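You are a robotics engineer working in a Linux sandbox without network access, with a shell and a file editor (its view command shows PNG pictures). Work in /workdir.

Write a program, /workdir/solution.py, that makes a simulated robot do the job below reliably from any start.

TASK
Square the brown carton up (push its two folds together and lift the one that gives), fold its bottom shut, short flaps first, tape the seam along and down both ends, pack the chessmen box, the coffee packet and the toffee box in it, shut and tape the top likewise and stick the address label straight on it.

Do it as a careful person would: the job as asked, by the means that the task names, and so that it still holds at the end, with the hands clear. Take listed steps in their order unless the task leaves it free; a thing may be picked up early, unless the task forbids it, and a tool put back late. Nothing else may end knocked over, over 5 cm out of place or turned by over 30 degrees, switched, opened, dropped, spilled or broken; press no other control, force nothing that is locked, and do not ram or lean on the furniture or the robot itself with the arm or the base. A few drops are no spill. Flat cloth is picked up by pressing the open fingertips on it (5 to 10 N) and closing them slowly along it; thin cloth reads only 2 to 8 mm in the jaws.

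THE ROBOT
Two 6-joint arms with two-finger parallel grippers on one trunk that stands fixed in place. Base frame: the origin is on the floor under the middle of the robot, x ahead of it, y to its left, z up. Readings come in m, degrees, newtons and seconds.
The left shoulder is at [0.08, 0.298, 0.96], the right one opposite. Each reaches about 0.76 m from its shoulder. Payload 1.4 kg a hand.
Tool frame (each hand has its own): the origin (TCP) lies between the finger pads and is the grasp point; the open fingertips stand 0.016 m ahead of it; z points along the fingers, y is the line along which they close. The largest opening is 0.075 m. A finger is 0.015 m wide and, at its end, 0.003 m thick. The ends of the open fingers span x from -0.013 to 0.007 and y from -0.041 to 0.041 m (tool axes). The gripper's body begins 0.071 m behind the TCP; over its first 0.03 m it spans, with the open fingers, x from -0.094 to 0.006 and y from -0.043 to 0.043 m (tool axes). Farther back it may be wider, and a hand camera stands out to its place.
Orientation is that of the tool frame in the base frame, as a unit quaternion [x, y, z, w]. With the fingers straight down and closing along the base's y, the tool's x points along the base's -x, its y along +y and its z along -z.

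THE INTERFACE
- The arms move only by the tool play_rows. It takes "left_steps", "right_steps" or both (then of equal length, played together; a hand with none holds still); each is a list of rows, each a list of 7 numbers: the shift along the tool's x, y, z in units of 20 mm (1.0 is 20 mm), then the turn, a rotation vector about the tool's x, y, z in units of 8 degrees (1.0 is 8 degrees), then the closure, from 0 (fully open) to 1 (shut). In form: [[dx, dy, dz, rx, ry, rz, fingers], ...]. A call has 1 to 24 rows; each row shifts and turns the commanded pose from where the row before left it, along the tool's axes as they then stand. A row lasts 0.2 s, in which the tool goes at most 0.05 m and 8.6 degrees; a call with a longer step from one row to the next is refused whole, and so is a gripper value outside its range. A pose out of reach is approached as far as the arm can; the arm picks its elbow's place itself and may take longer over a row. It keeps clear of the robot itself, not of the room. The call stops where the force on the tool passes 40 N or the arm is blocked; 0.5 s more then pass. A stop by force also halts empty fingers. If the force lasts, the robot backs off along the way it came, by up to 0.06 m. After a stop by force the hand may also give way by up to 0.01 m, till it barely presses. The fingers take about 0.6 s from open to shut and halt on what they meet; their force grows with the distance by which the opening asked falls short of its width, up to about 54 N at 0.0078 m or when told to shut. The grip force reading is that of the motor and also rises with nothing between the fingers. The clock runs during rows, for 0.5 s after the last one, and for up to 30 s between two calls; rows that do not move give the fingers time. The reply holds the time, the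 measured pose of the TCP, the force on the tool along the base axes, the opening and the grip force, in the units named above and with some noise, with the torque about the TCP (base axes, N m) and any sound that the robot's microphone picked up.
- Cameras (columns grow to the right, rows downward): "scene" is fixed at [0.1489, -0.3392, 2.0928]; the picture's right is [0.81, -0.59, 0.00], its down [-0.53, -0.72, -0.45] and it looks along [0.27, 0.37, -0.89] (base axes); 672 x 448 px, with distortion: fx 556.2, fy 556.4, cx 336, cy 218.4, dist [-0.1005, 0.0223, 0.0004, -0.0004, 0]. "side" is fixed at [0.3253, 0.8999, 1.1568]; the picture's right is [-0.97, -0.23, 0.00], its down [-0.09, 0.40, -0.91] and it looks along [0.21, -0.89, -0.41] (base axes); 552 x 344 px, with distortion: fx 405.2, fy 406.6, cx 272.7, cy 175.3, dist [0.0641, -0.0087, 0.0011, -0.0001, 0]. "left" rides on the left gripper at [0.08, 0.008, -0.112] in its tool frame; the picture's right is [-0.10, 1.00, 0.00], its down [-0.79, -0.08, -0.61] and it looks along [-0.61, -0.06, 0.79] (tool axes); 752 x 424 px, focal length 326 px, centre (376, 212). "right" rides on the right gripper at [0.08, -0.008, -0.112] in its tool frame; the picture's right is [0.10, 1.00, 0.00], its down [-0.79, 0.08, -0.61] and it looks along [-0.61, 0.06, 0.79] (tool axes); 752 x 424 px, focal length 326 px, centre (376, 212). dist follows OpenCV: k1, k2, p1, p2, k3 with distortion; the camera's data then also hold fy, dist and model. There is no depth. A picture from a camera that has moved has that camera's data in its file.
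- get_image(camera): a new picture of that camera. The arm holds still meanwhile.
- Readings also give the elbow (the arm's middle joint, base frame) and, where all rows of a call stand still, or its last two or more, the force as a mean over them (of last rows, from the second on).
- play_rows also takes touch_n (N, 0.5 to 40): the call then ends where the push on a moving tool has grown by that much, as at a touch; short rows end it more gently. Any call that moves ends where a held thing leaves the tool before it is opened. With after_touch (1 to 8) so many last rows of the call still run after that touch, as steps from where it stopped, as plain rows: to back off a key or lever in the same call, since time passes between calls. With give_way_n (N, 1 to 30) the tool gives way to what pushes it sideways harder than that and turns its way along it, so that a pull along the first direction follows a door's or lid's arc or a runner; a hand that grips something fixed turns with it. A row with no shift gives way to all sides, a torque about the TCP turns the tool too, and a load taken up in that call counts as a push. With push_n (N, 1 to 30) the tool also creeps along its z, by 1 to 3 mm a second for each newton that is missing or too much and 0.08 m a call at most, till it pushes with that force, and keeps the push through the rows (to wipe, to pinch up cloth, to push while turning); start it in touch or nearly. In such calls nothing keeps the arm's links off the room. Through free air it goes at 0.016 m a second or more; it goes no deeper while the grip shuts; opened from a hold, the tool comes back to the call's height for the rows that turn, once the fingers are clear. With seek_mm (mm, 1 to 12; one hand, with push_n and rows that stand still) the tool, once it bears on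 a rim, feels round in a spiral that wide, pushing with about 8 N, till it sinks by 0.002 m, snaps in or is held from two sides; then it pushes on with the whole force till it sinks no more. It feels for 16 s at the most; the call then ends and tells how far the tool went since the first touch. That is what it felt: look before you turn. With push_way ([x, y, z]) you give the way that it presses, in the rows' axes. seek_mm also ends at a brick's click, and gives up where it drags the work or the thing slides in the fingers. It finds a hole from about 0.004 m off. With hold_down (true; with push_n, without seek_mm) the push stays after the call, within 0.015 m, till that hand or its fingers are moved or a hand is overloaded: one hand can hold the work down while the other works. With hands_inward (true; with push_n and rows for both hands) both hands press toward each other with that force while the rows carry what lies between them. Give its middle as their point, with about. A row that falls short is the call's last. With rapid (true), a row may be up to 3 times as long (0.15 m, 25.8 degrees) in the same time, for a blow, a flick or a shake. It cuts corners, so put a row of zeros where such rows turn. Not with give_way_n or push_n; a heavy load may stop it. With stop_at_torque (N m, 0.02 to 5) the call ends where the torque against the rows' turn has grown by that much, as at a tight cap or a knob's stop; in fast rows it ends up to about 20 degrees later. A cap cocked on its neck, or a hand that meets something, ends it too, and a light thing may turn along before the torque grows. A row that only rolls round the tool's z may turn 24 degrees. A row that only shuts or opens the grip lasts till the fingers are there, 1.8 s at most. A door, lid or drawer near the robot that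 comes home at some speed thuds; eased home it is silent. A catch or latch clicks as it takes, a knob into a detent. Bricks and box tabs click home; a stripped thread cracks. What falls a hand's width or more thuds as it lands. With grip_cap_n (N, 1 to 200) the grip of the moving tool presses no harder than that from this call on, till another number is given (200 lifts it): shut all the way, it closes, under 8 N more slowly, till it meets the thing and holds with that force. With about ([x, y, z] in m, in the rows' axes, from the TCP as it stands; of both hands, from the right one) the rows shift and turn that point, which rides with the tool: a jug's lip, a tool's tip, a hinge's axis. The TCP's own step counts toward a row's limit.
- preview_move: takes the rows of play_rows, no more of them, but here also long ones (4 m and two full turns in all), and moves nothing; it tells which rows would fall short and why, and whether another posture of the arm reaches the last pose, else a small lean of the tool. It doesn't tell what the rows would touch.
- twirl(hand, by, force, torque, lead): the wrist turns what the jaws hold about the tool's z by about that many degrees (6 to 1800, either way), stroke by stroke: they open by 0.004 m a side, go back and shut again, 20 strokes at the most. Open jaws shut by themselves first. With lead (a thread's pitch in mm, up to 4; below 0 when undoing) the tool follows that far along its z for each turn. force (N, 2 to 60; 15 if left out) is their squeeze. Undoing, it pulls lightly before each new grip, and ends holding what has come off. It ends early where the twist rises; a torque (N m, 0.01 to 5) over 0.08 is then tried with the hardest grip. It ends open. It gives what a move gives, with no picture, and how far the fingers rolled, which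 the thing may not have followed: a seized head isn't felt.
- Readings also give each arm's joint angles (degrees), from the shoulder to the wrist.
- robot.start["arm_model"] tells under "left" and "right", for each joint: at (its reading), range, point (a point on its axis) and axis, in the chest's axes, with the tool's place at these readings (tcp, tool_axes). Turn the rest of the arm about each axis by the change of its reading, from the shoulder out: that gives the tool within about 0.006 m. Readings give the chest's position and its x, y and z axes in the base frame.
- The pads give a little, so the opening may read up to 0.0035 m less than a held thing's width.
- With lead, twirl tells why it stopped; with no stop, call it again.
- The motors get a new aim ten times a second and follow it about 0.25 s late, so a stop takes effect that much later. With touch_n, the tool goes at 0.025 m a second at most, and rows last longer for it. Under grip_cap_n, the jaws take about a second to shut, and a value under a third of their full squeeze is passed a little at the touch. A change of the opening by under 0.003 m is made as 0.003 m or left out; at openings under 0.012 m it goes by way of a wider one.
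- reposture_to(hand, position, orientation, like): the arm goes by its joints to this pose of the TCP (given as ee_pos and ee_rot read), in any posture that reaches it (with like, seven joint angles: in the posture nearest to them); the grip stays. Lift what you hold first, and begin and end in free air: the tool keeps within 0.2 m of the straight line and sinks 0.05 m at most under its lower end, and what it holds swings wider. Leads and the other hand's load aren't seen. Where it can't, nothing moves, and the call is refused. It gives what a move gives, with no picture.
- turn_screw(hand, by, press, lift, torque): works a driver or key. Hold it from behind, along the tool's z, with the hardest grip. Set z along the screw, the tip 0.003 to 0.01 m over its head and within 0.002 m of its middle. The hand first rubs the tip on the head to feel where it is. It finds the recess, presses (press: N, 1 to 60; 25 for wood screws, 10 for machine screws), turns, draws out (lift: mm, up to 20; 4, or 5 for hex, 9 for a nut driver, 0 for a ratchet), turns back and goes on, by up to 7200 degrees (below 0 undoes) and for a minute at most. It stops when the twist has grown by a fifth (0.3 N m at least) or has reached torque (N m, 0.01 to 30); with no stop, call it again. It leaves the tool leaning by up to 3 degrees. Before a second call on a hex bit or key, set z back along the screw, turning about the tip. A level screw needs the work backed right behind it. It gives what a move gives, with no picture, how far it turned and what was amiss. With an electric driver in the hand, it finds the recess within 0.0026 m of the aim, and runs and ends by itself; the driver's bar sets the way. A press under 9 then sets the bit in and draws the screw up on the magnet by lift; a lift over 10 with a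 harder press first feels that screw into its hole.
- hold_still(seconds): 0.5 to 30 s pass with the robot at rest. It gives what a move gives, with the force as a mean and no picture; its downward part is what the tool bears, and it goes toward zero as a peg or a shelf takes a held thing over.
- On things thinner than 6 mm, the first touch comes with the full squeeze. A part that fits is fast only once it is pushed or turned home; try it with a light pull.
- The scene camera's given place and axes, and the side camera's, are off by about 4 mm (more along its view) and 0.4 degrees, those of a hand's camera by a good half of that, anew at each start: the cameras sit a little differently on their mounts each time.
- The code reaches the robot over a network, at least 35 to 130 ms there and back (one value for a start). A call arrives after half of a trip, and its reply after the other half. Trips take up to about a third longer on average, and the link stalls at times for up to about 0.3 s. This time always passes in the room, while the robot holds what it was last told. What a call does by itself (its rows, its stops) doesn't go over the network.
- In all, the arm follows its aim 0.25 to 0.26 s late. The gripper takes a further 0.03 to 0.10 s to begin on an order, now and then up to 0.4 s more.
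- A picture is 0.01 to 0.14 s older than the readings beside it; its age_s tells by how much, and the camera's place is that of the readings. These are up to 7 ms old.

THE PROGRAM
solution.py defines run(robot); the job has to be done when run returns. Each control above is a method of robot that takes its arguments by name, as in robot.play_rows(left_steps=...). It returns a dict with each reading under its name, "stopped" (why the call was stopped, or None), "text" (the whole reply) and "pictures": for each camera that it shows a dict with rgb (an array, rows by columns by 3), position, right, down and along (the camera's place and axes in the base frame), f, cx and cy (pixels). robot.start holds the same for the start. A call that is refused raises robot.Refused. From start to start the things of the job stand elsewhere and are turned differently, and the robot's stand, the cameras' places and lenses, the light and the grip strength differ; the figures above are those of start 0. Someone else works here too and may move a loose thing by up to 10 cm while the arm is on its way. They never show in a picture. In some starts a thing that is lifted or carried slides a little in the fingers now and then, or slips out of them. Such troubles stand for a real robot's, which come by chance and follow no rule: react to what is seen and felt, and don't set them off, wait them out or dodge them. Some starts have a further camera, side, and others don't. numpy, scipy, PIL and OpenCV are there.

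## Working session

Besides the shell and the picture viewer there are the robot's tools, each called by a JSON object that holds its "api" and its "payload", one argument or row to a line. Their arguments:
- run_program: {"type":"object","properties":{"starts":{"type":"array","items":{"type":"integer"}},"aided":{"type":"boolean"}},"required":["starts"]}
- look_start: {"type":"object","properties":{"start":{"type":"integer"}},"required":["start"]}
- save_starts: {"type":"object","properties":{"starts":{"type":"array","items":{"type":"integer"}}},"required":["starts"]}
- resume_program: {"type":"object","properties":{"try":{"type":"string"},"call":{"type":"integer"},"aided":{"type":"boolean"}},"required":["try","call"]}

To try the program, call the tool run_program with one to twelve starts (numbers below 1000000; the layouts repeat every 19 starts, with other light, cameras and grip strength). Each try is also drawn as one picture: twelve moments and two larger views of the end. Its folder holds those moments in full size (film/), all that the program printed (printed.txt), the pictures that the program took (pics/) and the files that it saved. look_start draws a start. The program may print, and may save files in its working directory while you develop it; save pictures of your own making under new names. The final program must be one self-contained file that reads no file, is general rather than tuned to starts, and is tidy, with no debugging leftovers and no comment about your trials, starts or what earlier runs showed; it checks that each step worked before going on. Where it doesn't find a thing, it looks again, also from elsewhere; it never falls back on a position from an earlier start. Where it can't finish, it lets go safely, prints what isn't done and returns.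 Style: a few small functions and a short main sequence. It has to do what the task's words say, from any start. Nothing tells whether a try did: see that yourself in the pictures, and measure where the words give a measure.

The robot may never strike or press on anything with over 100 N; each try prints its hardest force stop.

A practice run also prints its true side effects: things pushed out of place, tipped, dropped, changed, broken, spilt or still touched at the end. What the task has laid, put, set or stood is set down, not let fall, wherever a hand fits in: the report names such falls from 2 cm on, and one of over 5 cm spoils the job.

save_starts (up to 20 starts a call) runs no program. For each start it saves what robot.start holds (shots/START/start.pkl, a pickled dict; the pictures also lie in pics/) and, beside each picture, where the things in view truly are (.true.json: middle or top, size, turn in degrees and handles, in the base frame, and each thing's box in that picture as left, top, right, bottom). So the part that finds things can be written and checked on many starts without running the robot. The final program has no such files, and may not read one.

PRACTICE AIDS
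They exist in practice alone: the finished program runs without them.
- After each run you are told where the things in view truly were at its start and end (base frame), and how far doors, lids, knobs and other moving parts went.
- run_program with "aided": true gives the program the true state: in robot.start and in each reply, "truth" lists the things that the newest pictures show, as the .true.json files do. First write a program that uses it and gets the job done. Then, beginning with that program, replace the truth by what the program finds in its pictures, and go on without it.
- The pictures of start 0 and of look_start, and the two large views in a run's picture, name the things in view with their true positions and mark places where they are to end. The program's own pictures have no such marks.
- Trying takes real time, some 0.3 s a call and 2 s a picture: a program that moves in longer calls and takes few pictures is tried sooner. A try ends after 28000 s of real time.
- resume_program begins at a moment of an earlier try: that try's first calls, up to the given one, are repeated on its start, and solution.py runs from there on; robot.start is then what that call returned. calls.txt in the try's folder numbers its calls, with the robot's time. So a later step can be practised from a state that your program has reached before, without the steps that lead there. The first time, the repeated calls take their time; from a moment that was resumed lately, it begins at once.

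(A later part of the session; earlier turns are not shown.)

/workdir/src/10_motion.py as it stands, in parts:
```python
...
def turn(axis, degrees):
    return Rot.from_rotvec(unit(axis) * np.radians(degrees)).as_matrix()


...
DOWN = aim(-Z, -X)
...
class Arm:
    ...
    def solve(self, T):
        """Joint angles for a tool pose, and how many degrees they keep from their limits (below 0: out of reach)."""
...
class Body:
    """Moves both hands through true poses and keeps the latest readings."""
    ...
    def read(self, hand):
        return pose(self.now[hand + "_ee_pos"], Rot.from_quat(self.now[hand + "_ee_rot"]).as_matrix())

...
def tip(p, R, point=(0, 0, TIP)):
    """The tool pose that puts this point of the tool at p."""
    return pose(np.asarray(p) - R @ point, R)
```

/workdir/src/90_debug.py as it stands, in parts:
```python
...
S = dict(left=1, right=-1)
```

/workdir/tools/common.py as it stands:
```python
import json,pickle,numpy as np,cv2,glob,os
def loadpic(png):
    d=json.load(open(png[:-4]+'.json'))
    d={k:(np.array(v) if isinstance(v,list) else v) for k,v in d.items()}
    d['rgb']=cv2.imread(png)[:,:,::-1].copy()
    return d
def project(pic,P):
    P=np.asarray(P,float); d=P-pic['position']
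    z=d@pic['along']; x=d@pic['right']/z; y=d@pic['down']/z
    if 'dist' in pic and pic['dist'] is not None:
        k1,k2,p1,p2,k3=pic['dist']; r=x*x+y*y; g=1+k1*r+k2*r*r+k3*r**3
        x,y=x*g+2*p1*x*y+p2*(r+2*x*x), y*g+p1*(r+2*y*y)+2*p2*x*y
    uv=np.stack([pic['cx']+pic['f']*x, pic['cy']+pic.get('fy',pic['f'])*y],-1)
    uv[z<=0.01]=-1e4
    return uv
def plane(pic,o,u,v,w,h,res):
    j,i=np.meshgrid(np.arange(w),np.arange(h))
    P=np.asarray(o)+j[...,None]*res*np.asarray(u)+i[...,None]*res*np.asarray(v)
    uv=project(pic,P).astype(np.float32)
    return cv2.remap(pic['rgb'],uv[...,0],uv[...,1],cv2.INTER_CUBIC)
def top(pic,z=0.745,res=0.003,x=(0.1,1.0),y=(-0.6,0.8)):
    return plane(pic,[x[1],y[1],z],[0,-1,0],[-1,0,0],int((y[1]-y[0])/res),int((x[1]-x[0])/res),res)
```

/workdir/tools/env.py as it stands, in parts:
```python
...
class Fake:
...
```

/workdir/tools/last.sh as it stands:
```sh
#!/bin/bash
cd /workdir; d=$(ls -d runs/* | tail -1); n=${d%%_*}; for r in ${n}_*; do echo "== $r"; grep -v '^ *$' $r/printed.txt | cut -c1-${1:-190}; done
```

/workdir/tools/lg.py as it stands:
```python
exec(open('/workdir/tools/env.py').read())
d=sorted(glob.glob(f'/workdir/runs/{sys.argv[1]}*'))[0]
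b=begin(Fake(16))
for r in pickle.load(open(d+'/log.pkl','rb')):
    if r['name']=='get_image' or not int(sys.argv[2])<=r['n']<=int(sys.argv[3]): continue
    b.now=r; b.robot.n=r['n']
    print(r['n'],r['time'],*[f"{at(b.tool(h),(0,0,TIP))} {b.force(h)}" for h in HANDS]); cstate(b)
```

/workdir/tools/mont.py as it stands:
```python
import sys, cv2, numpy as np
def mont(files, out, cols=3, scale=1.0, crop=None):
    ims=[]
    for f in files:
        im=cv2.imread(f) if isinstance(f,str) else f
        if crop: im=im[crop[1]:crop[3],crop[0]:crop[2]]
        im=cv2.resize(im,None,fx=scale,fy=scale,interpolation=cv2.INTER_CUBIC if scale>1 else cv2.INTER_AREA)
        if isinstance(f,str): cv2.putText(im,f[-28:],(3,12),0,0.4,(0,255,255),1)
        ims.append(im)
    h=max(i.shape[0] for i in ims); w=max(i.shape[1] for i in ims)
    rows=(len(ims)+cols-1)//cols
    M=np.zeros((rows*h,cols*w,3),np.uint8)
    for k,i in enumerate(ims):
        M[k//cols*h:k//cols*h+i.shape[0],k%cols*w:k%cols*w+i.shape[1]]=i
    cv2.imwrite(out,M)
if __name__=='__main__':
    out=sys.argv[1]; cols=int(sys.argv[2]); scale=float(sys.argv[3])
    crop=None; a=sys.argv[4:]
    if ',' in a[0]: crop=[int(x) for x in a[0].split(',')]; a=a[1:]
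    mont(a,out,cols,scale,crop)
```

{"api": "run_program", "payload": {
  "starts": [35,54],
  "aided": true
}}

```text
start 35: the program ran to its end; ended at 40 s after 17 calls; force stops 0; side effects: none; picture: runs/022_start35/film.png
truly, at the start (base frame, m): brown carton middle [0.425, 0.19, 0.742], turned -90.0 degrees; chessmen box middle [0.528, -0.234, 0.761], turned 90.0 degrees; brown carton inside top [0.38, 0.19, 0.818], turned -90.0 degrees; coffee packet middle [0.655, -0.317, 0.76], turned -19.0 degrees; toffee box middle [0.601, 0.009, 0.757], turned 64.0 degrees; address label middle [0.355, -0.255, 0.815], turned -90.0 degrees; brown carton left bottom flap middle [0.34, 0.225, 0.748], turned to 0.0 degrees (shut 90.0, open 0.0); brown carton front bottom flap middle [0.336, 0.19, 0.742], turned to 0.0 degrees (shut 90.0, open 0.0); brown carton left wall middle [0.425, 0.225, 0.748], turned to 2.0 degrees (shut 90.0, open 0.0); brown carton back bottom flap middle [0.336, 0.04, 0.751], turned to 0.0 degrees (shut 90.0, open 0.0); brown carton back wall middle [0.425, 0.04, 0.751], turned to 178.0 degrees (shut 90.0, open 0.0); brown carton left top flap middle [0.51, 0.225, 0.748], turned to 0.0 degrees (shut 90.0, open 0.0); brown carton front top flap middle [0.514, 0.19, 0.742], turned to 0.0 degrees (shut 90.0, open 0.0); brown carton right bottom flap middle [0.34, 0.005, 0.744], turned to -0.0 degrees (shut 90.0, open 0.0); brown carton right wall middle [0.425, 0.005, 0.744], turned to 2.0 degrees (shut 90.0, open 0.0); label feeder middle [0.381, -0.255, 0.777], turned -90.0 degrees
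truly, at the end (base frame, m): brown carton middle [0.413, 0.069, 0.742], turned -88.0 degrees; chessmen box middle [0.528, -0.234, 0.761], turned 90.0 degrees; brown carton inside top [0.368, 0.067, 0.818], turned -88.0 degrees; coffee packet middle [0.655, -0.317, 0.76], turned -19.0 degrees; toffee box middle [0.601, 0.009, 0.757], turned 64.0 degrees; address label middle [0.355, -0.255, 0.815], turned -90.0 degrees; brown carton back wall middle [0.415, 0.013, 0.884], turned to 112.1 degrees (shut 90.0, open 0.0); brown carton left wall middle [0.41, 0.152, 0.814], turned to 67.9 degrees (shut 90.0, open 0.0); brown carton back bottom flap middle [0.326, 0.009, 0.884], turned to 0.1 degrees (shut 90.0, open 0.0); brown carton back top flap middle [0.503, 0.016, 0.884], turned to 0.1 degrees (shut 90.0, open 0.0); brown carton right wall middle [0.418, -0.071, 0.813], turned to 67.9 degrees (shut 90.0, open 0.0); brown carton right bottom flap middle [0.333, -0.074, 0.812], turned to -0.0 degrees (shut 90.0, open 0.0); brown carton left bottom flap middle [0.325, 0.149, 0.814], turned to -0.0 degrees (shut 90.0, open 0.0); brown carton left top flap middle [0.494, 0.155, 0.814], turned to 1.1 degrees (shut 90.0, open 0.0); brown carton right top flap middle [0.502, -0.068, 0.812], turned to -0.0 degrees (shut 90.0, open 0.0); label feeder middle [0.381, -0.255, 0.777], turned -90.0 degrees
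truly, parts that move: brown carton left bottom flap turns from 90 (shut) to 0 (open) degrees: 0 at the start, 0 to 0 on the way, -0 at the end; brown carton front bottom flap turns from 90 (shut) to 0 (open) degrees: 0 at the start, 0 to 0.4 on the way, 0.4 at the end; brown carton left wall turns from 90 (shut) to 0 (open) degrees: 2 at the start, 2 to 135 on the way, 67.9 at the end; brown carton back bottom flap turns from 90 (shut) to 0 (open) degrees: 0 at the start, 0 to 0.1 on the way, 0.1 at the end; brown carton back wall turns from 90 (shut) to 0 (open) degrees: 178 at the start, 45 to 178 on the way, 112.1 at the end; brown carton left top flap turns from 90 (shut) to 0 (open) degrees: 0 at the start, 0 to 3.6 on the way, 1.1 at the end; brown carton front top flap turns from 90 (shut) to 0 (open) degrees: 0 at the start, 0 to 1.2 on the way, 1.1 at the end; brown carton right bottom flap turns from 90 (shut) to 0 (open) degrees: -0 at the start, -0 to -0 on the way, -0 at the end

start 54: the program ran to its end; ended at 14 s after 10 calls; force stops 0; side effects: none; picture: runs/022_start54/film.png
truly, at the start (base frame, m): brown carton middle [0.425, 0.19, 0.742], turned -90.0 degrees; chessmen box middle [0.528, -0.234, 0.761], turned 90.0 degrees; brown carton inside top [0.38, 0.19, 0.818], turned -90.0 degrees; coffee packet middle [0.655, -0.317, 0.76], turned -19.0 degrees; toffee box middle [0.601, 0.009, 0.757], turned 64.0 degrees; address label middle [0.355, -0.255, 0.815], turned -90.0 degrees; brown carton front bottom flap middle [0.336, 0.19, 0.742], turned to 0.0 degrees (shut 90.0, open 0.0); brown carton back bottom flap middle [0.336, 0.04, 0.751], turned to 0.0 degrees (shut 90.0, open 0.0); brown carton left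 bottom flap middle [0.34, 0.225, 0.748], turned to 0.0 degrees (shut 90.0, open 0.0); brown carton right bottom flap middle [0.34, 0.005, 0.744], turned to -0.0 degrees (shut 90.0, open 0.0); brown carton back wall middle [0.425, 0.04, 0.751], turned to 178.0 degrees (shut 90.0, open 0.0); brown carton left wall middle [0.425, 0.225, 0.748], turned to 2.0 degrees (shut 90.0, open 0.0); brown carton right wall middle [0.425, 0.005, 0.744], turned to 2.0 degrees (shut 90.0, open 0.0); brown carton front top flap middle [0.514, 0.19, 0.742], turned to 0.0 degrees (shut 90.0, open 0.0); brown carton left top flap middle [0.51, 0.225, 0.748], turned to 0.0 degrees (shut 90.0, open 0.0); brown carton back top flap middle [0.514, 0.04, 0.751], turned to 0.0 degrees (shut 90.0, open 0.0)
truly, at the end (base frame, m): brown carton middle [0.424, 0.177, 0.742], turned -90.0 degrees; chessmen box middle [0.528, -0.234, 0.761], turned 90.0 degrees; brown carton inside top [0.38, 0.177, 0.819], turned -90.0 degrees; coffee packet middle [0.655, -0.317, 0.76], turned -19.0 degrees; toffee box middle [0.601, 0.009, 0.757], turned 64.0 degrees; address label middle [0.355, -0.255, 0.815], turned -90.0 degrees; brown carton left wall middle [0.425, 0.212, 0.748], turned to 2.0 degrees (shut 90.0, open 0.0); brown carton right wall middle [0.423, -0.009, 0.744], turned to 2.0 degrees (shut 90.0, open 0.0); brown carton back wall middle [0.423, 0.027, 0.751], turned to 178.0 degrees (shut 90.0, open 0.0); brown carton left bottom flap middle [0.34, 0.212, 0.748], turned to 0.0 degrees (shut 90.0, open 0.0); brown carton right top flap middle [0.508, -0.009, 0.744], turned to -0.0 degrees (shut 90.0, open 0.0); brown carton left top flap middle [0.509, 0.211, 0.748], turned to 0.0 degrees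 (shut 90.0, open 0.0); brown carton back top flap middle [0.512, 0.026, 0.751], turned to 0.1 degrees (shut 90.0, open 0.0); brown carton front bottom flap middle [0.335, 0.177, 0.742], turned to -0.0 degrees (shut 90.0, open 0.0); brown carton back bottom flap middle [0.334, 0.027, 0.751], turned to 0.1 degrees (shut 90.0, open 0.0); brown carton front top flap middle [0.513, 0.176, 0.742], turned to -0.0 degrees (shut 90.0, open 0.0)
truly, parts that move: brown carton front bottom flap turns from 90 (shut) to 0 (open) degrees: 0 at the start, 0 to 0 on the way, -0 at the end; brown carton back bottom flap turns from 90 (shut) to 0 (open) degrees: 0 at the start, 0 to 0.1 on the way, 0.1 at the end; brown carton left bottom flap turns from 90 (shut) to 0 (open) degrees: 0 at the start, 0 to 0 on the way, 0 at the end; brown carton right bottom flap turns from 90 (shut) to 0 (open) degrees: -0 at the start, -0 to -0 on the way, -0 at the end; brown carton back wall turns from 90 (shut) to 0 (open) degrees: 178 at the start, 178 to 178 on the way, 178 at the end; brown carton left wall turns from 90 (shut) to 0 (open) degrees: 2 at the start, 2 to 2 on the way, 2 at the end; brown carton right wall turns from 90 (shut) to 0 (open) degrees: 2 at the start, 2 to 2 on the way, 2 at the end; brown carton front top flap turns from 90 (shut) to 0 (open) degrees: 0 at the start, 0 to 0 on the way, -0 at the end
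```

```bash
/workdir/tools/last.sh
```

```text
== runs/022_start35
7 t=10 C=[0.425, 0.196, 0.742] y=-90.0 t=0 fbf=0 lbf=0 rbf=-0 btf=0 ftf=0 ltf=0 rtf=-0 bw=178 lw=2 rw=2
8 t=12 C=[0.425, 0.196, 0.746] y=-90.0 t=2 fbf=0 lbf=0 rbf=-0 btf=0 ftf=0 ltf=0 rtf=-0 bw=178 lw=2 rw=2
11 t=12 C=[0.425, 0.196, 0.747] y=-90.0 t=3 fbf=0 lbf=0 rbf=-0 btf=0 ftf=0 ltf=0 rtf=-0 bw=178 lw=2 rw=2
14 t=13 C=[0.425, 0.196, 0.743] y=-90.0 t=1 fbf=0 lbf=0 rbf=-0 btf=0 ftf=0 ltf=0 rtf=-0 bw=174 lw=6 rw=6
 #10 c=[0.421 0.021 0.822] yaw=-92 z=[-1.    0.03 -0.  ] a=115 top=[ 1. -0.  0.  4.] bot=[ 0. -0.  0.  0.]
 #12 c=[0.422 0.062 0.797] yaw=-92 z=[-1.    0.04 -0.  ] a=135 top=[ 1. -0.  0.  4.] bot=[ 0. -0.  0.  0.]
 #13 c=[ 0.42  -0.002  0.817] yaw=-92 z=[-1.    0.03  0.  ] a=78 top=[ 1. -0.  0.  4.] bot=[ 0. -0.  0.  0.]
 #13 c=[ 0.42  -0.002  0.817] yaw=-92 z=[-1.    0.03  0.  ] a=78 top=[ 1. -0.  0.  4.] bot=[ 0. -0.  0.  0.]
17 (15, 45) [0.414 0.041 0.813] 68 0 -0.8 -1.1
Traceback (most recent call last):
  File "solution.py", line 570, in run
    test(b, room16(b))
  File "solution.py", line 622, in test
    both(lambda h:G(h,cm,*k,0),speed=0.06,spin=6); rep(k)
  File "solution.py", line 616, in rep
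    print(b.robot.n,tag,P[:3,3].round(3),round(a),round(np.degrees(np.arctan2(P[2,2],-P[0,2]))),b.force('left')[1],b.force('right')[1]); assert P[2,3]
AssertionError
== runs/022_start54
7 t=10 C=[0.425, 0.197, 0.742] y=-90.0 t=0 fbf=0 lbf=0 rbf=-0 btf=0 ftf=0 ltf=0 rtf=-0 bw=178 lw=2 rw=2
8 t=11 C=[0.425, 0.196, 0.746] y=-90.0 t=2 fbf=0 lbf=0 rbf=-0 btf=0 ftf=0 ltf=0 rtf=-0 bw=178 lw=2 rw=2
11 t=12 C=[0.425, 0.196, 0.747] y=-90.0 t=2 fbf=0 lbf=0 rbf=-0 btf=0 ftf=0 ltf=0 rtf=-0 bw=178 lw=2 rw=2
14 t=13 C=[0.424, 0.177, 0.742] y=-90.0 t=0 bbf=0 fbf=-0 lbf=0 rbf=-0 btf=0 ltf=0 rtf=-0 bw=178 lw=2 rw=2
18 t=14 C=[0.424, 0.177, 0.742] y=-90.0 t=0 bbf=0 fbf=-0 lbf=0 rbf=-0 btf=0 ltf=0 rtf=-0 bw=178 lw=2 rw=2
22 t=14 C=[0.424, 0.177, 0.742] y=-90.0 t=0 bbf=0 fbf=-0 lbf=0 rbf=-0 btf=0 ltf=0 rtf=-0 bw=178 lw=2 rw=2
 #10 l tip=[0.4162 0.2459 0.77  ] lag=[ -8.8 -58.7  31.5] a=16.8 F=[ 5.   2.5 -2.2] o=0.0 m=36
 #10 r tip=[ 0.4274 -0.0189  0.7926] lag=[ 2.4 55.6 37. ] a=16.2 F=[2.8 0.4 0. ] o=0.011 m=48
Traceback (most recent call last):
  File "solution.py", line 570, in run
    test(b, room16(b))
  File "solution.py", line 611, in test
    square16(b,room)
  File "solution.py", line 591, in square16
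    show(b); assert 0
                    ^
AssertionError
```

```bash
cd /workdir; python3 tools/lg.py 022_start35 14 17; python3 tools/lg.py 022_start54 3 8 | grep -v '#';python3 tools/lg.py 022_start35 3 8 | grep -v '#'
```

```text
14 30.1 [0.4242 0.1263 0.8167] [-1.8 -0.2  2.7] [ 0.4245 -0.1198  0.9291] [3.2 1.  0.2]
 #14 c=[ 0.42  -0.002  0.817] yaw=-92 z=[-1.    0.03  0.  ] a=78 top=[ 0. -0.  0.  1.] bot=[ 0. -0.  0.  0.]
15 35.4 [0.4233 0.1258 0.8161] [ 0.3 -0.7  0.6] [ 0.413  -0.1283  0.8164] [ 4.9  0.5 -2.1]
 #15 c=[ 0.42  -0.002  0.817] yaw=-92 z=[-1.    0.03  0.  ] a=78 top=[ 0. -0.  0.  1.] bot=[ 0. -0.  0.  0.]
16 37.1 [0.4224 0.1094 0.8176] [ 4.7  8.8 -1.5] [ 0.4168 -0.1138  0.8181] [-1.9 -9.3 -1.3]
 #16 c=[ 0.421 -0.001  0.817] yaw=-91 z=[-1.    0.02  0.  ] a=79 top=[ 0. -0.  0.  1.] bot=[ 0. -0.  0.  0.]
17 40.3 [0.4155 0.1071 0.9627] [ 6.9 -0.8  1.5] [ 0.4161 -0.088   0.961 ] [ 5.8 -1.1 -0.3]
 #17 c=[0.414 0.041 0.813] yaw=-88 z=[-1.   -0.04 -0.  ] a=68 top=[ 0. -0.  0.  1.] bot=[ 0. -0.  0. -0.]
3 7.4 [0.427  0.3089 0.7376] [-2.9  0.9  5. ] [ 0.4251 -0.0872  0.7409] [-0.8  0.3  0.7]
4 8.6 [0.4269 0.3089 0.7376] [-3.3  0.7  4.3] [ 0.4242 -0.0728  0.7412] [ 1.4 -0.7 -1.2]
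5 9.8 [0.4263 0.3042 0.7386] [-2.3  7.9  5.6] [ 0.425  -0.0681  0.7421] [-4.9 -4.3  0.8]
6 11.2 [0.4265 0.3035 0.7385] [ 1.6 10.3  3.5] [ 0.4259 -0.0677  0.7581] [ 2.7 -6.2 -2.5]
7 12.0 [0.4265 0.3018 0.7387] [-1.9 12.7  3. ] [ 0.4262 -0.0661  0.7592] [ 3.8 -8.8 -0.8]
8 12.7 [0.4207 0.2709 0.7544] [0.2 0.3 1.5] [ 0.426  -0.0411  0.7747] [ 0.3 -0.5 -1.8]
3 7.6 [0.4276 0.3099 0.7374] [0.3 0.2 5. ] [ 0.425  -0.0865  0.7408] [-1.3 -0.1  2.8]
4 8.8 [0.4274 0.3098 0.7376] [-0.2  1.   5.7] [ 0.4249 -0.0725  0.7409] [ 2.6 -1.1  0.4]
5 10.1 [0.4258 0.3039 0.7386] [-1.1  6.9  2.6] [ 0.4264 -0.0691  0.7413] [-1.6 -6.4  1.6]
6 11.5 [0.4256 0.3034 0.7383] [-4.   7.3  3.3] [ 0.4263 -0.0678  0.7575] [ 4.2 -5.1 -3.6]
7 12.3 [0.4259 0.3024 0.7389] [ 4.1 12.6  1.3] [ 0.4265 -0.0665  0.7586] [-0.1 -9.3  0.6]
8 13.2 [0.4256 0.3013 0.7388] [ 1.4 16.6  2.8] [ 0.4264 -0.0652  0.7583] [  2.8 -10.9   0.6]
```

```bash
cd /workdir
cat > /tmp/a.py <<'E'
exec(open('/workdir/tools/env.py').read())
b=Body(Fake(16))
ph=np.arange(-40,120)
for x in (0.25,0.3,0.35,0.4,0.45,0.5):
    out=[]
    for z in (0.80,0.85,0.9,0.96,1.0,1.05,1.1):
        ok=[p for p in ph if min(b.arm[h].solve(tip((x,0.03+s*0.11,z),turn(Y,-p)@DOWN))[1] for h,s in S.items())>3]
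        out.append(f"{z}:{ok[0]}..{ok[-1]}" if ok else '-')
    print(x,*out)
E
python3 /tmp/a.py
```

```text
0.25 0.8:-40..85 0.85:-39..83 0.9:-29..85 0.96:-13..85 1.0:0..85 1.05:18..85 1.1:38..85
0.3 0.8:-36..74 0.85:-30..74 0.9:-21..79 0.96:-7..87 1.0:3..93 1.05:17..96 1.1:31..99
0.35 0.8:-27..73 0.85:-21..79 0.9:-13..85 0.96:-2..92 1.0:7..95 1.05:18..99 1.1:30..104
0.4 0.8:-18..74 0.85:-13..79 0.9:-6..85 0.96:4..92 1.0:11..97 1.05:21..102 1.1:31..107
0.45 0.8:-9..76 0.85:-4..81 0.9:1..86 0.96:10..93 1.0:17..98 1.05:25..104 1.1:34..109
0.5 0.8:3..79 0.85:6..84 0.9:10..89 0.96:18..95 1.0:24..100 1.05:32..106 1.1:41..111
```

```bash
cd /workdir; ls; wc -l src/*.py exp/*.py; cat src/10_motion.py
```

```text
__pycache__
exp
pics
runs
shots
solution.py
src
start0
tools
v
  213 src/10_motion.py
   89 src/15_room.py
  161 src/20_vision.py
  113 src/90_debug.py
    1 src/91_model.py
   23 exp/e1.py
   37 exp/e2.py
   12 exp/e3.py
   36 exp/e4.py
   18 exp/e5.py
   32 exp/sq.py
  735 total
import re

import cv2
import numpy as np
from scipy.spatial.distance import cdist
from scipy.spatial.transform import Rotation as Rot

HANDS = ("left", "right")
X, Y, Z = np.eye(3)


def unit(v):
    v = np.asarray(v, float)
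    return v / np.linalg.norm(v)


def pose(p=(0, 0, 0), R=np.eye(3)):
    T = np.eye(4)
    T[:3, :3], T[:3, 3] = R, p
    return T


def turn(axis, degrees):
    return Rot.from_rotvec(unit(axis) * np.radians(degrees)).as_matrix()


def aim(z, x):
    """The tool's axes with the fingers along z and the camera's side toward x."""
    z = unit(z)
    y = unit(np.cross(z, x))
    return np.column_stack([np.cross(y, z), y, z])


def at(T, p):
    return np.asarray(p, float) @ T[:3, :3].T + T[:3, 3]


inv = np.linalg.inv
DOWN = aim(-Z, -X)


def apart(A, B):
    """The distance and the angle (degrees) between two poses."""
    return np.linalg.norm(A[:3, 3] - B[:3, 3]), np.degrees(Rot.from_matrix(A[:3, :3].T @ B[:3, :3]).magnitude())


def blend(A, B, s):
    w = Rot.from_matrix(A[:3, :3].T @ B[:3, :3]).as_rotvec()
    return pose(A[:3, 3] + s * (B[:3, 3] - A[:3, 3]), A[:3, :3] @ Rot.from_rotvec(s * w).as_matrix())


class Arm:
    """Closed-form kinematics of one arm. Joint angles are in degrees, as the robot reads them."""

    STIFFNESS = np.radians([230, 230, 230, 12, 12, 12])

    def __init__(self, model, chest):
        base, shoulder, _, elbow, wrist, bend, roll = np.array(model["point"]) + chest
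        q, tool = np.radians(model["at"]), pose(model["tcp"] + np.array(chest), np.array(model["tool_axes"]).T)
        self.range = np.delete(model["range"], 2, axis=0)
        self.base, self.side = np.r_[base[:2], shoulder[2]], np.sign(model["axis"][0][2])
        self.inset, self.upper, self.fore = (np.linalg.norm(d) for d in (shoulder - self.base, elbow - shoulder, wrist - elbow))
        self.crook = q[1] + q[3] - np.arccos((wrist - elbow)[2] / self.fore)
        link = unit(np.cross(model["axis"][4], model["axis"][5]))
        link *= (bend - wrist) @ link
        self.link, self.centre = np.linalg.norm(link), at(inv(tool), wrist + link)
        self.offset = np.zeros(6)

    def chain(self, q):
        """The tool's pose, and a point on each joint's axis with that axis."""
        a = np.radians(q)
        out = np.array([np.cos(a[0]), self.side * np.sin(a[0]), 0])
        across = np.array([-out[1], out[0], 0])
        upper, fore, link, bend = (np.sin(t) * out + np.cos(t) * Z for t in (a[1], a[1] + a[2] - self.crook, a[1:4].sum(), a[1:4].sum() + np.pi / 2))
        shoulder, elbow, wrist, centre = self.base + np.cumsum([self.inset * out, self.upper * upper, self.fore * fore, self.link * link], axis=0)
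        z = np.sin(a[4]) * link + self.side * np.cos(a[4]) * across
        y = np.sin(a[4]) * across - self.side * np.cos(a[4]) * link
        c, s = np.cos(a[5]), self.side * np.sin(a[5])
        R = np.column_stack([c * bend + s * y, c * y - s * bend, z])
        return pose(centre - R @ self.centre, R), np.array([self.base, shoulder, elbow, wrist, centre, centre]), np.array([self.side * Z, across, across, across, self.side * bend, self.side * z])

    def solve(self, T):
        """Joint angles for a tool pose, and how many degrees they keep from their limits (below 0: out of reach)."""
        reach = at(T, self.centre) - self.base
        yaw = np.arctan2(reach[1], reach[0])
        out, across = np.array([[np.cos(yaw), np.sin(yaw), 0], [-np.sin(yaw), np.cos(yaw), 0]])
        z = T[:3, 2]
        pitch = np.pi - np.arctan2(z @ out, -z[2])
        bend = np.cos(pitch) * out - np.sin(pitch) * Z
        r, h = reach @ out - self.inset - self.link * np.sin(pitch), reach[2] - self.link * np.cos(pitch)
        cosine = (r * r + h * h - self.upper ** 2 - self.fore ** 2) / (2 * self.upper * self.fore)
        elbow = np.arccos(np.clip(cosine, -1, 1))
        shoulder = np.arctan2(r, h) - np.arctan2(self.fore * np.sin(elbow), self.upper + self.fore * np.cos(elbow))
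        roll = self.side * np.arctan2(-T[:3, 1] @ bend, T[:3, 0] @ bend)
        q = np.degrees([self.side * yaw, shoulder, elbow + self.crook, pitch - shoulder - elbow - self.crook, np.arccos(np.clip(self.side * z @ across, -1, 1)), roll])
        read = q - self.offset
        return q, min((read - self.range[:, 0]).min(), (self.range[:, 1] - read).min(), (0.985 - cosine) * 150)

    def jacobian(self, q):
        T, points, axes = self.chain(q)
        return np.vstack([np.cross(axes, T[:3, 3] - points).T, axes.T])

    def order(self, T, wrench):
        """The pose to command so that the soft arm is truly at T while it exerts this force and torque."""
        q = self.solve(T)[0]
        q = q - self.offset + wrench @ self.jacobian(q) / self.STIFFNESS
        return self.chain(np.clip(q, self.range[:, 0] + [1, 1, 18, 1, 1, 1], self.range[:, 1] - 1))[0]


class Step:
    """A pose of the tool with the force that a point of the tool exerts there."""

    def __init__(self, T, force=(0, 0, 0), point=(0, 0, 0.016)):
        self.T, self.wrench = T, np.r_[force, np.cross(T[:3, :3] @ point, force)]

    def toward(self, other, s):
        step = Step(blend(self.T, other.T, s))
        step.wrench = self.wrench + s * (other.wrench - self.wrench)
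        return step


class Body:
    """Moves both hands through true poses and keeps the latest readings."""

    def __init__(self, robot, model=None):
        self.robot, self.now = robot, robot.start
        self.arm = {h: Arm((model or self.now["arm_model"])[h], self.now["chest position"]) for h in HANDS}
        self.told = {h: self.read(h) for h in HANDS}
        self.goal = {h: Step(self.told[h]) for h in HANDS}
        self.closure = {h: 0.0 for h in HANDS}
        self.load = {h: (0, np.zeros(3)) for h in HANDS}

    def read(self, hand):
        return pose(self.now[hand + "_ee_pos"], Rot.from_quat(self.now[hand + "_ee_rot"]).as_matrix())

    def joints(self, hand):
        return self.arm[hand].solve(self.read(hand))[0] + self.arm[hand].offset

    def tool(self, hand):
        return self.arm[hand].chain(self.joints(hand))[0]

    def force(self, hand):
        return np.array(self.now[hand + "_ft_force"])

    def opening(self, hand):
        return self.now[hand + "_opening"]

    def picture(self, camera):
        reply = self.robot.get_image(camera=camera)
        self.truth = reply.get("truth")
        return reply["pictures"][camera]

    def play(self, tracks, **options):
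        """Play the steps, one a row where they are short enough. Returns why the robot stopped early, if it did."""
        lines = [{h: self.told[h] for h in tracks}]
        for steps in zip(*tracks.values()):
            last = lines[-1]
            orders = {h: self.arm[h].order(s.T, s.wrench + Step(s.T, self.load[h][0] * Z, self.load[h][1]).wrench) for h, s in zip(tracks, steps)}
            n = 1 + int(max(max(np.array(apart(last[h], orders[h])) / (0.048, 8.4)) for h in tracks))
            lines += [{h: blend(last[h], orders[h], (k + 1) / n) for h in tracks} for k in range(n)]
        for first in range(0, len(lines) - 1, 24):
            part, rows = lines[first:first + 25], {}
            for h in tracks:
                shifts = [inv(a[h]) @ b[h] for a, b in zip(part, part[1:])]
                rows[h + "_steps"] = [np.r_[D[:3, 3] / 0.02, Rot.from_matrix(D[:3, :3]).as_rotvec(degrees=True) / 8, self.closure[h]].tolist() for D in shifts]
            self.now = self.robot.play_rows(**rows, **options)
            why = self.now["stopped"] or next((f"{k}: {v}" for k, v in self.now.items() if "out of reach" in k), None)
            for h, track in tracks.items():
                self.told[h], self.goal[h] = (self.read(h), Step(self.tool(h))) if why else (part[-1][h], track[-1])
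            if why:
                print("   STOP", why[:130])
                return why
        return None

    def move(self, speed=0.15, spin=35, rest=0, **ways):
        """Each named hand goes straight through its poses or steps; the hands keep time with each other."""
        options = {k: ways.pop(k) for k in list(ways) if k not in HANDS}
        ways = {h: [self.goal[h]] + [s if isinstance(s, Step) else Step(s) for s in (w if isinstance(w, list) else [w])] for h, w in ways.items()}
        tracks = {h: [] for h in ways}
        for i in range(1, max(map(len, ways.values()))):
            legs = {h: (w[min(i - 1, len(w) - 1)], w[min(i, len(w) - 1)]) for h, w in ways.items()}
            seconds = max(max(np.array(apart(a.T, b.T)) / (speed, spin)) + np.linalg.norm(a.wrench[:3] - b.wrench[:3]) / 20 for a, b in legs.values())
            n = max(1, int(np.ceil(seconds / 0.2 - 1e-6)))
            for h, (a, b) in legs.items():
                tracks[h] += [a.toward(b, (k + 1) / n) for k in range(n)]
        return self.play({h: t + t[-1:] * rest for h, t in tracks.items()}, **options)

    def swing(self, hand, way, speed=0.2, spin=38, rest=0):
        """Go through these joint angles on straight lines of the joints."""
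        arm, track = self.arm[hand], []
        for q0, q1 in zip(way, way[1:]):
            poses = [arm.chain(q)[0] for q in np.linspace(q0, q1, 11)]
            n = int(np.ceil(50 * max(max(d / speed, a / spin) for d, a in map(apart, poses, poses[1:])))) or 1
            track += [Step(arm.chain(q)[0]) for q in np.linspace(q0, q1, n + 1)[1:]]
        return self.play({hand: track + track[-1:] * rest})

    def settle(self, hand):
        """In free air: make the commanded pose a known one again."""
        T = self.read(hand)
        self.now = self.robot.reposture_to(hand=hand, position=T[:3, 3].tolist(), orientation=Rot.from_matrix(T[:3, :3]).as_quat().tolist(), like=self.now[hand + "_joint angles"])
        self.told[hand], self.goal[hand] = T, Step(self.tool(hand))

    def grip(self, hand, closure, rows=1, **options):
        self.closure[hand] = closure
        return self.play({hand: [self.goal[hand]] * rows}, **options)


TIP = 0.016


def tip(p, R, point=(0, 0, TIP)):
    """The tool pose that puts this point of the tool at p."""
    return pose(np.asarray(p) - R @ point, R)
```

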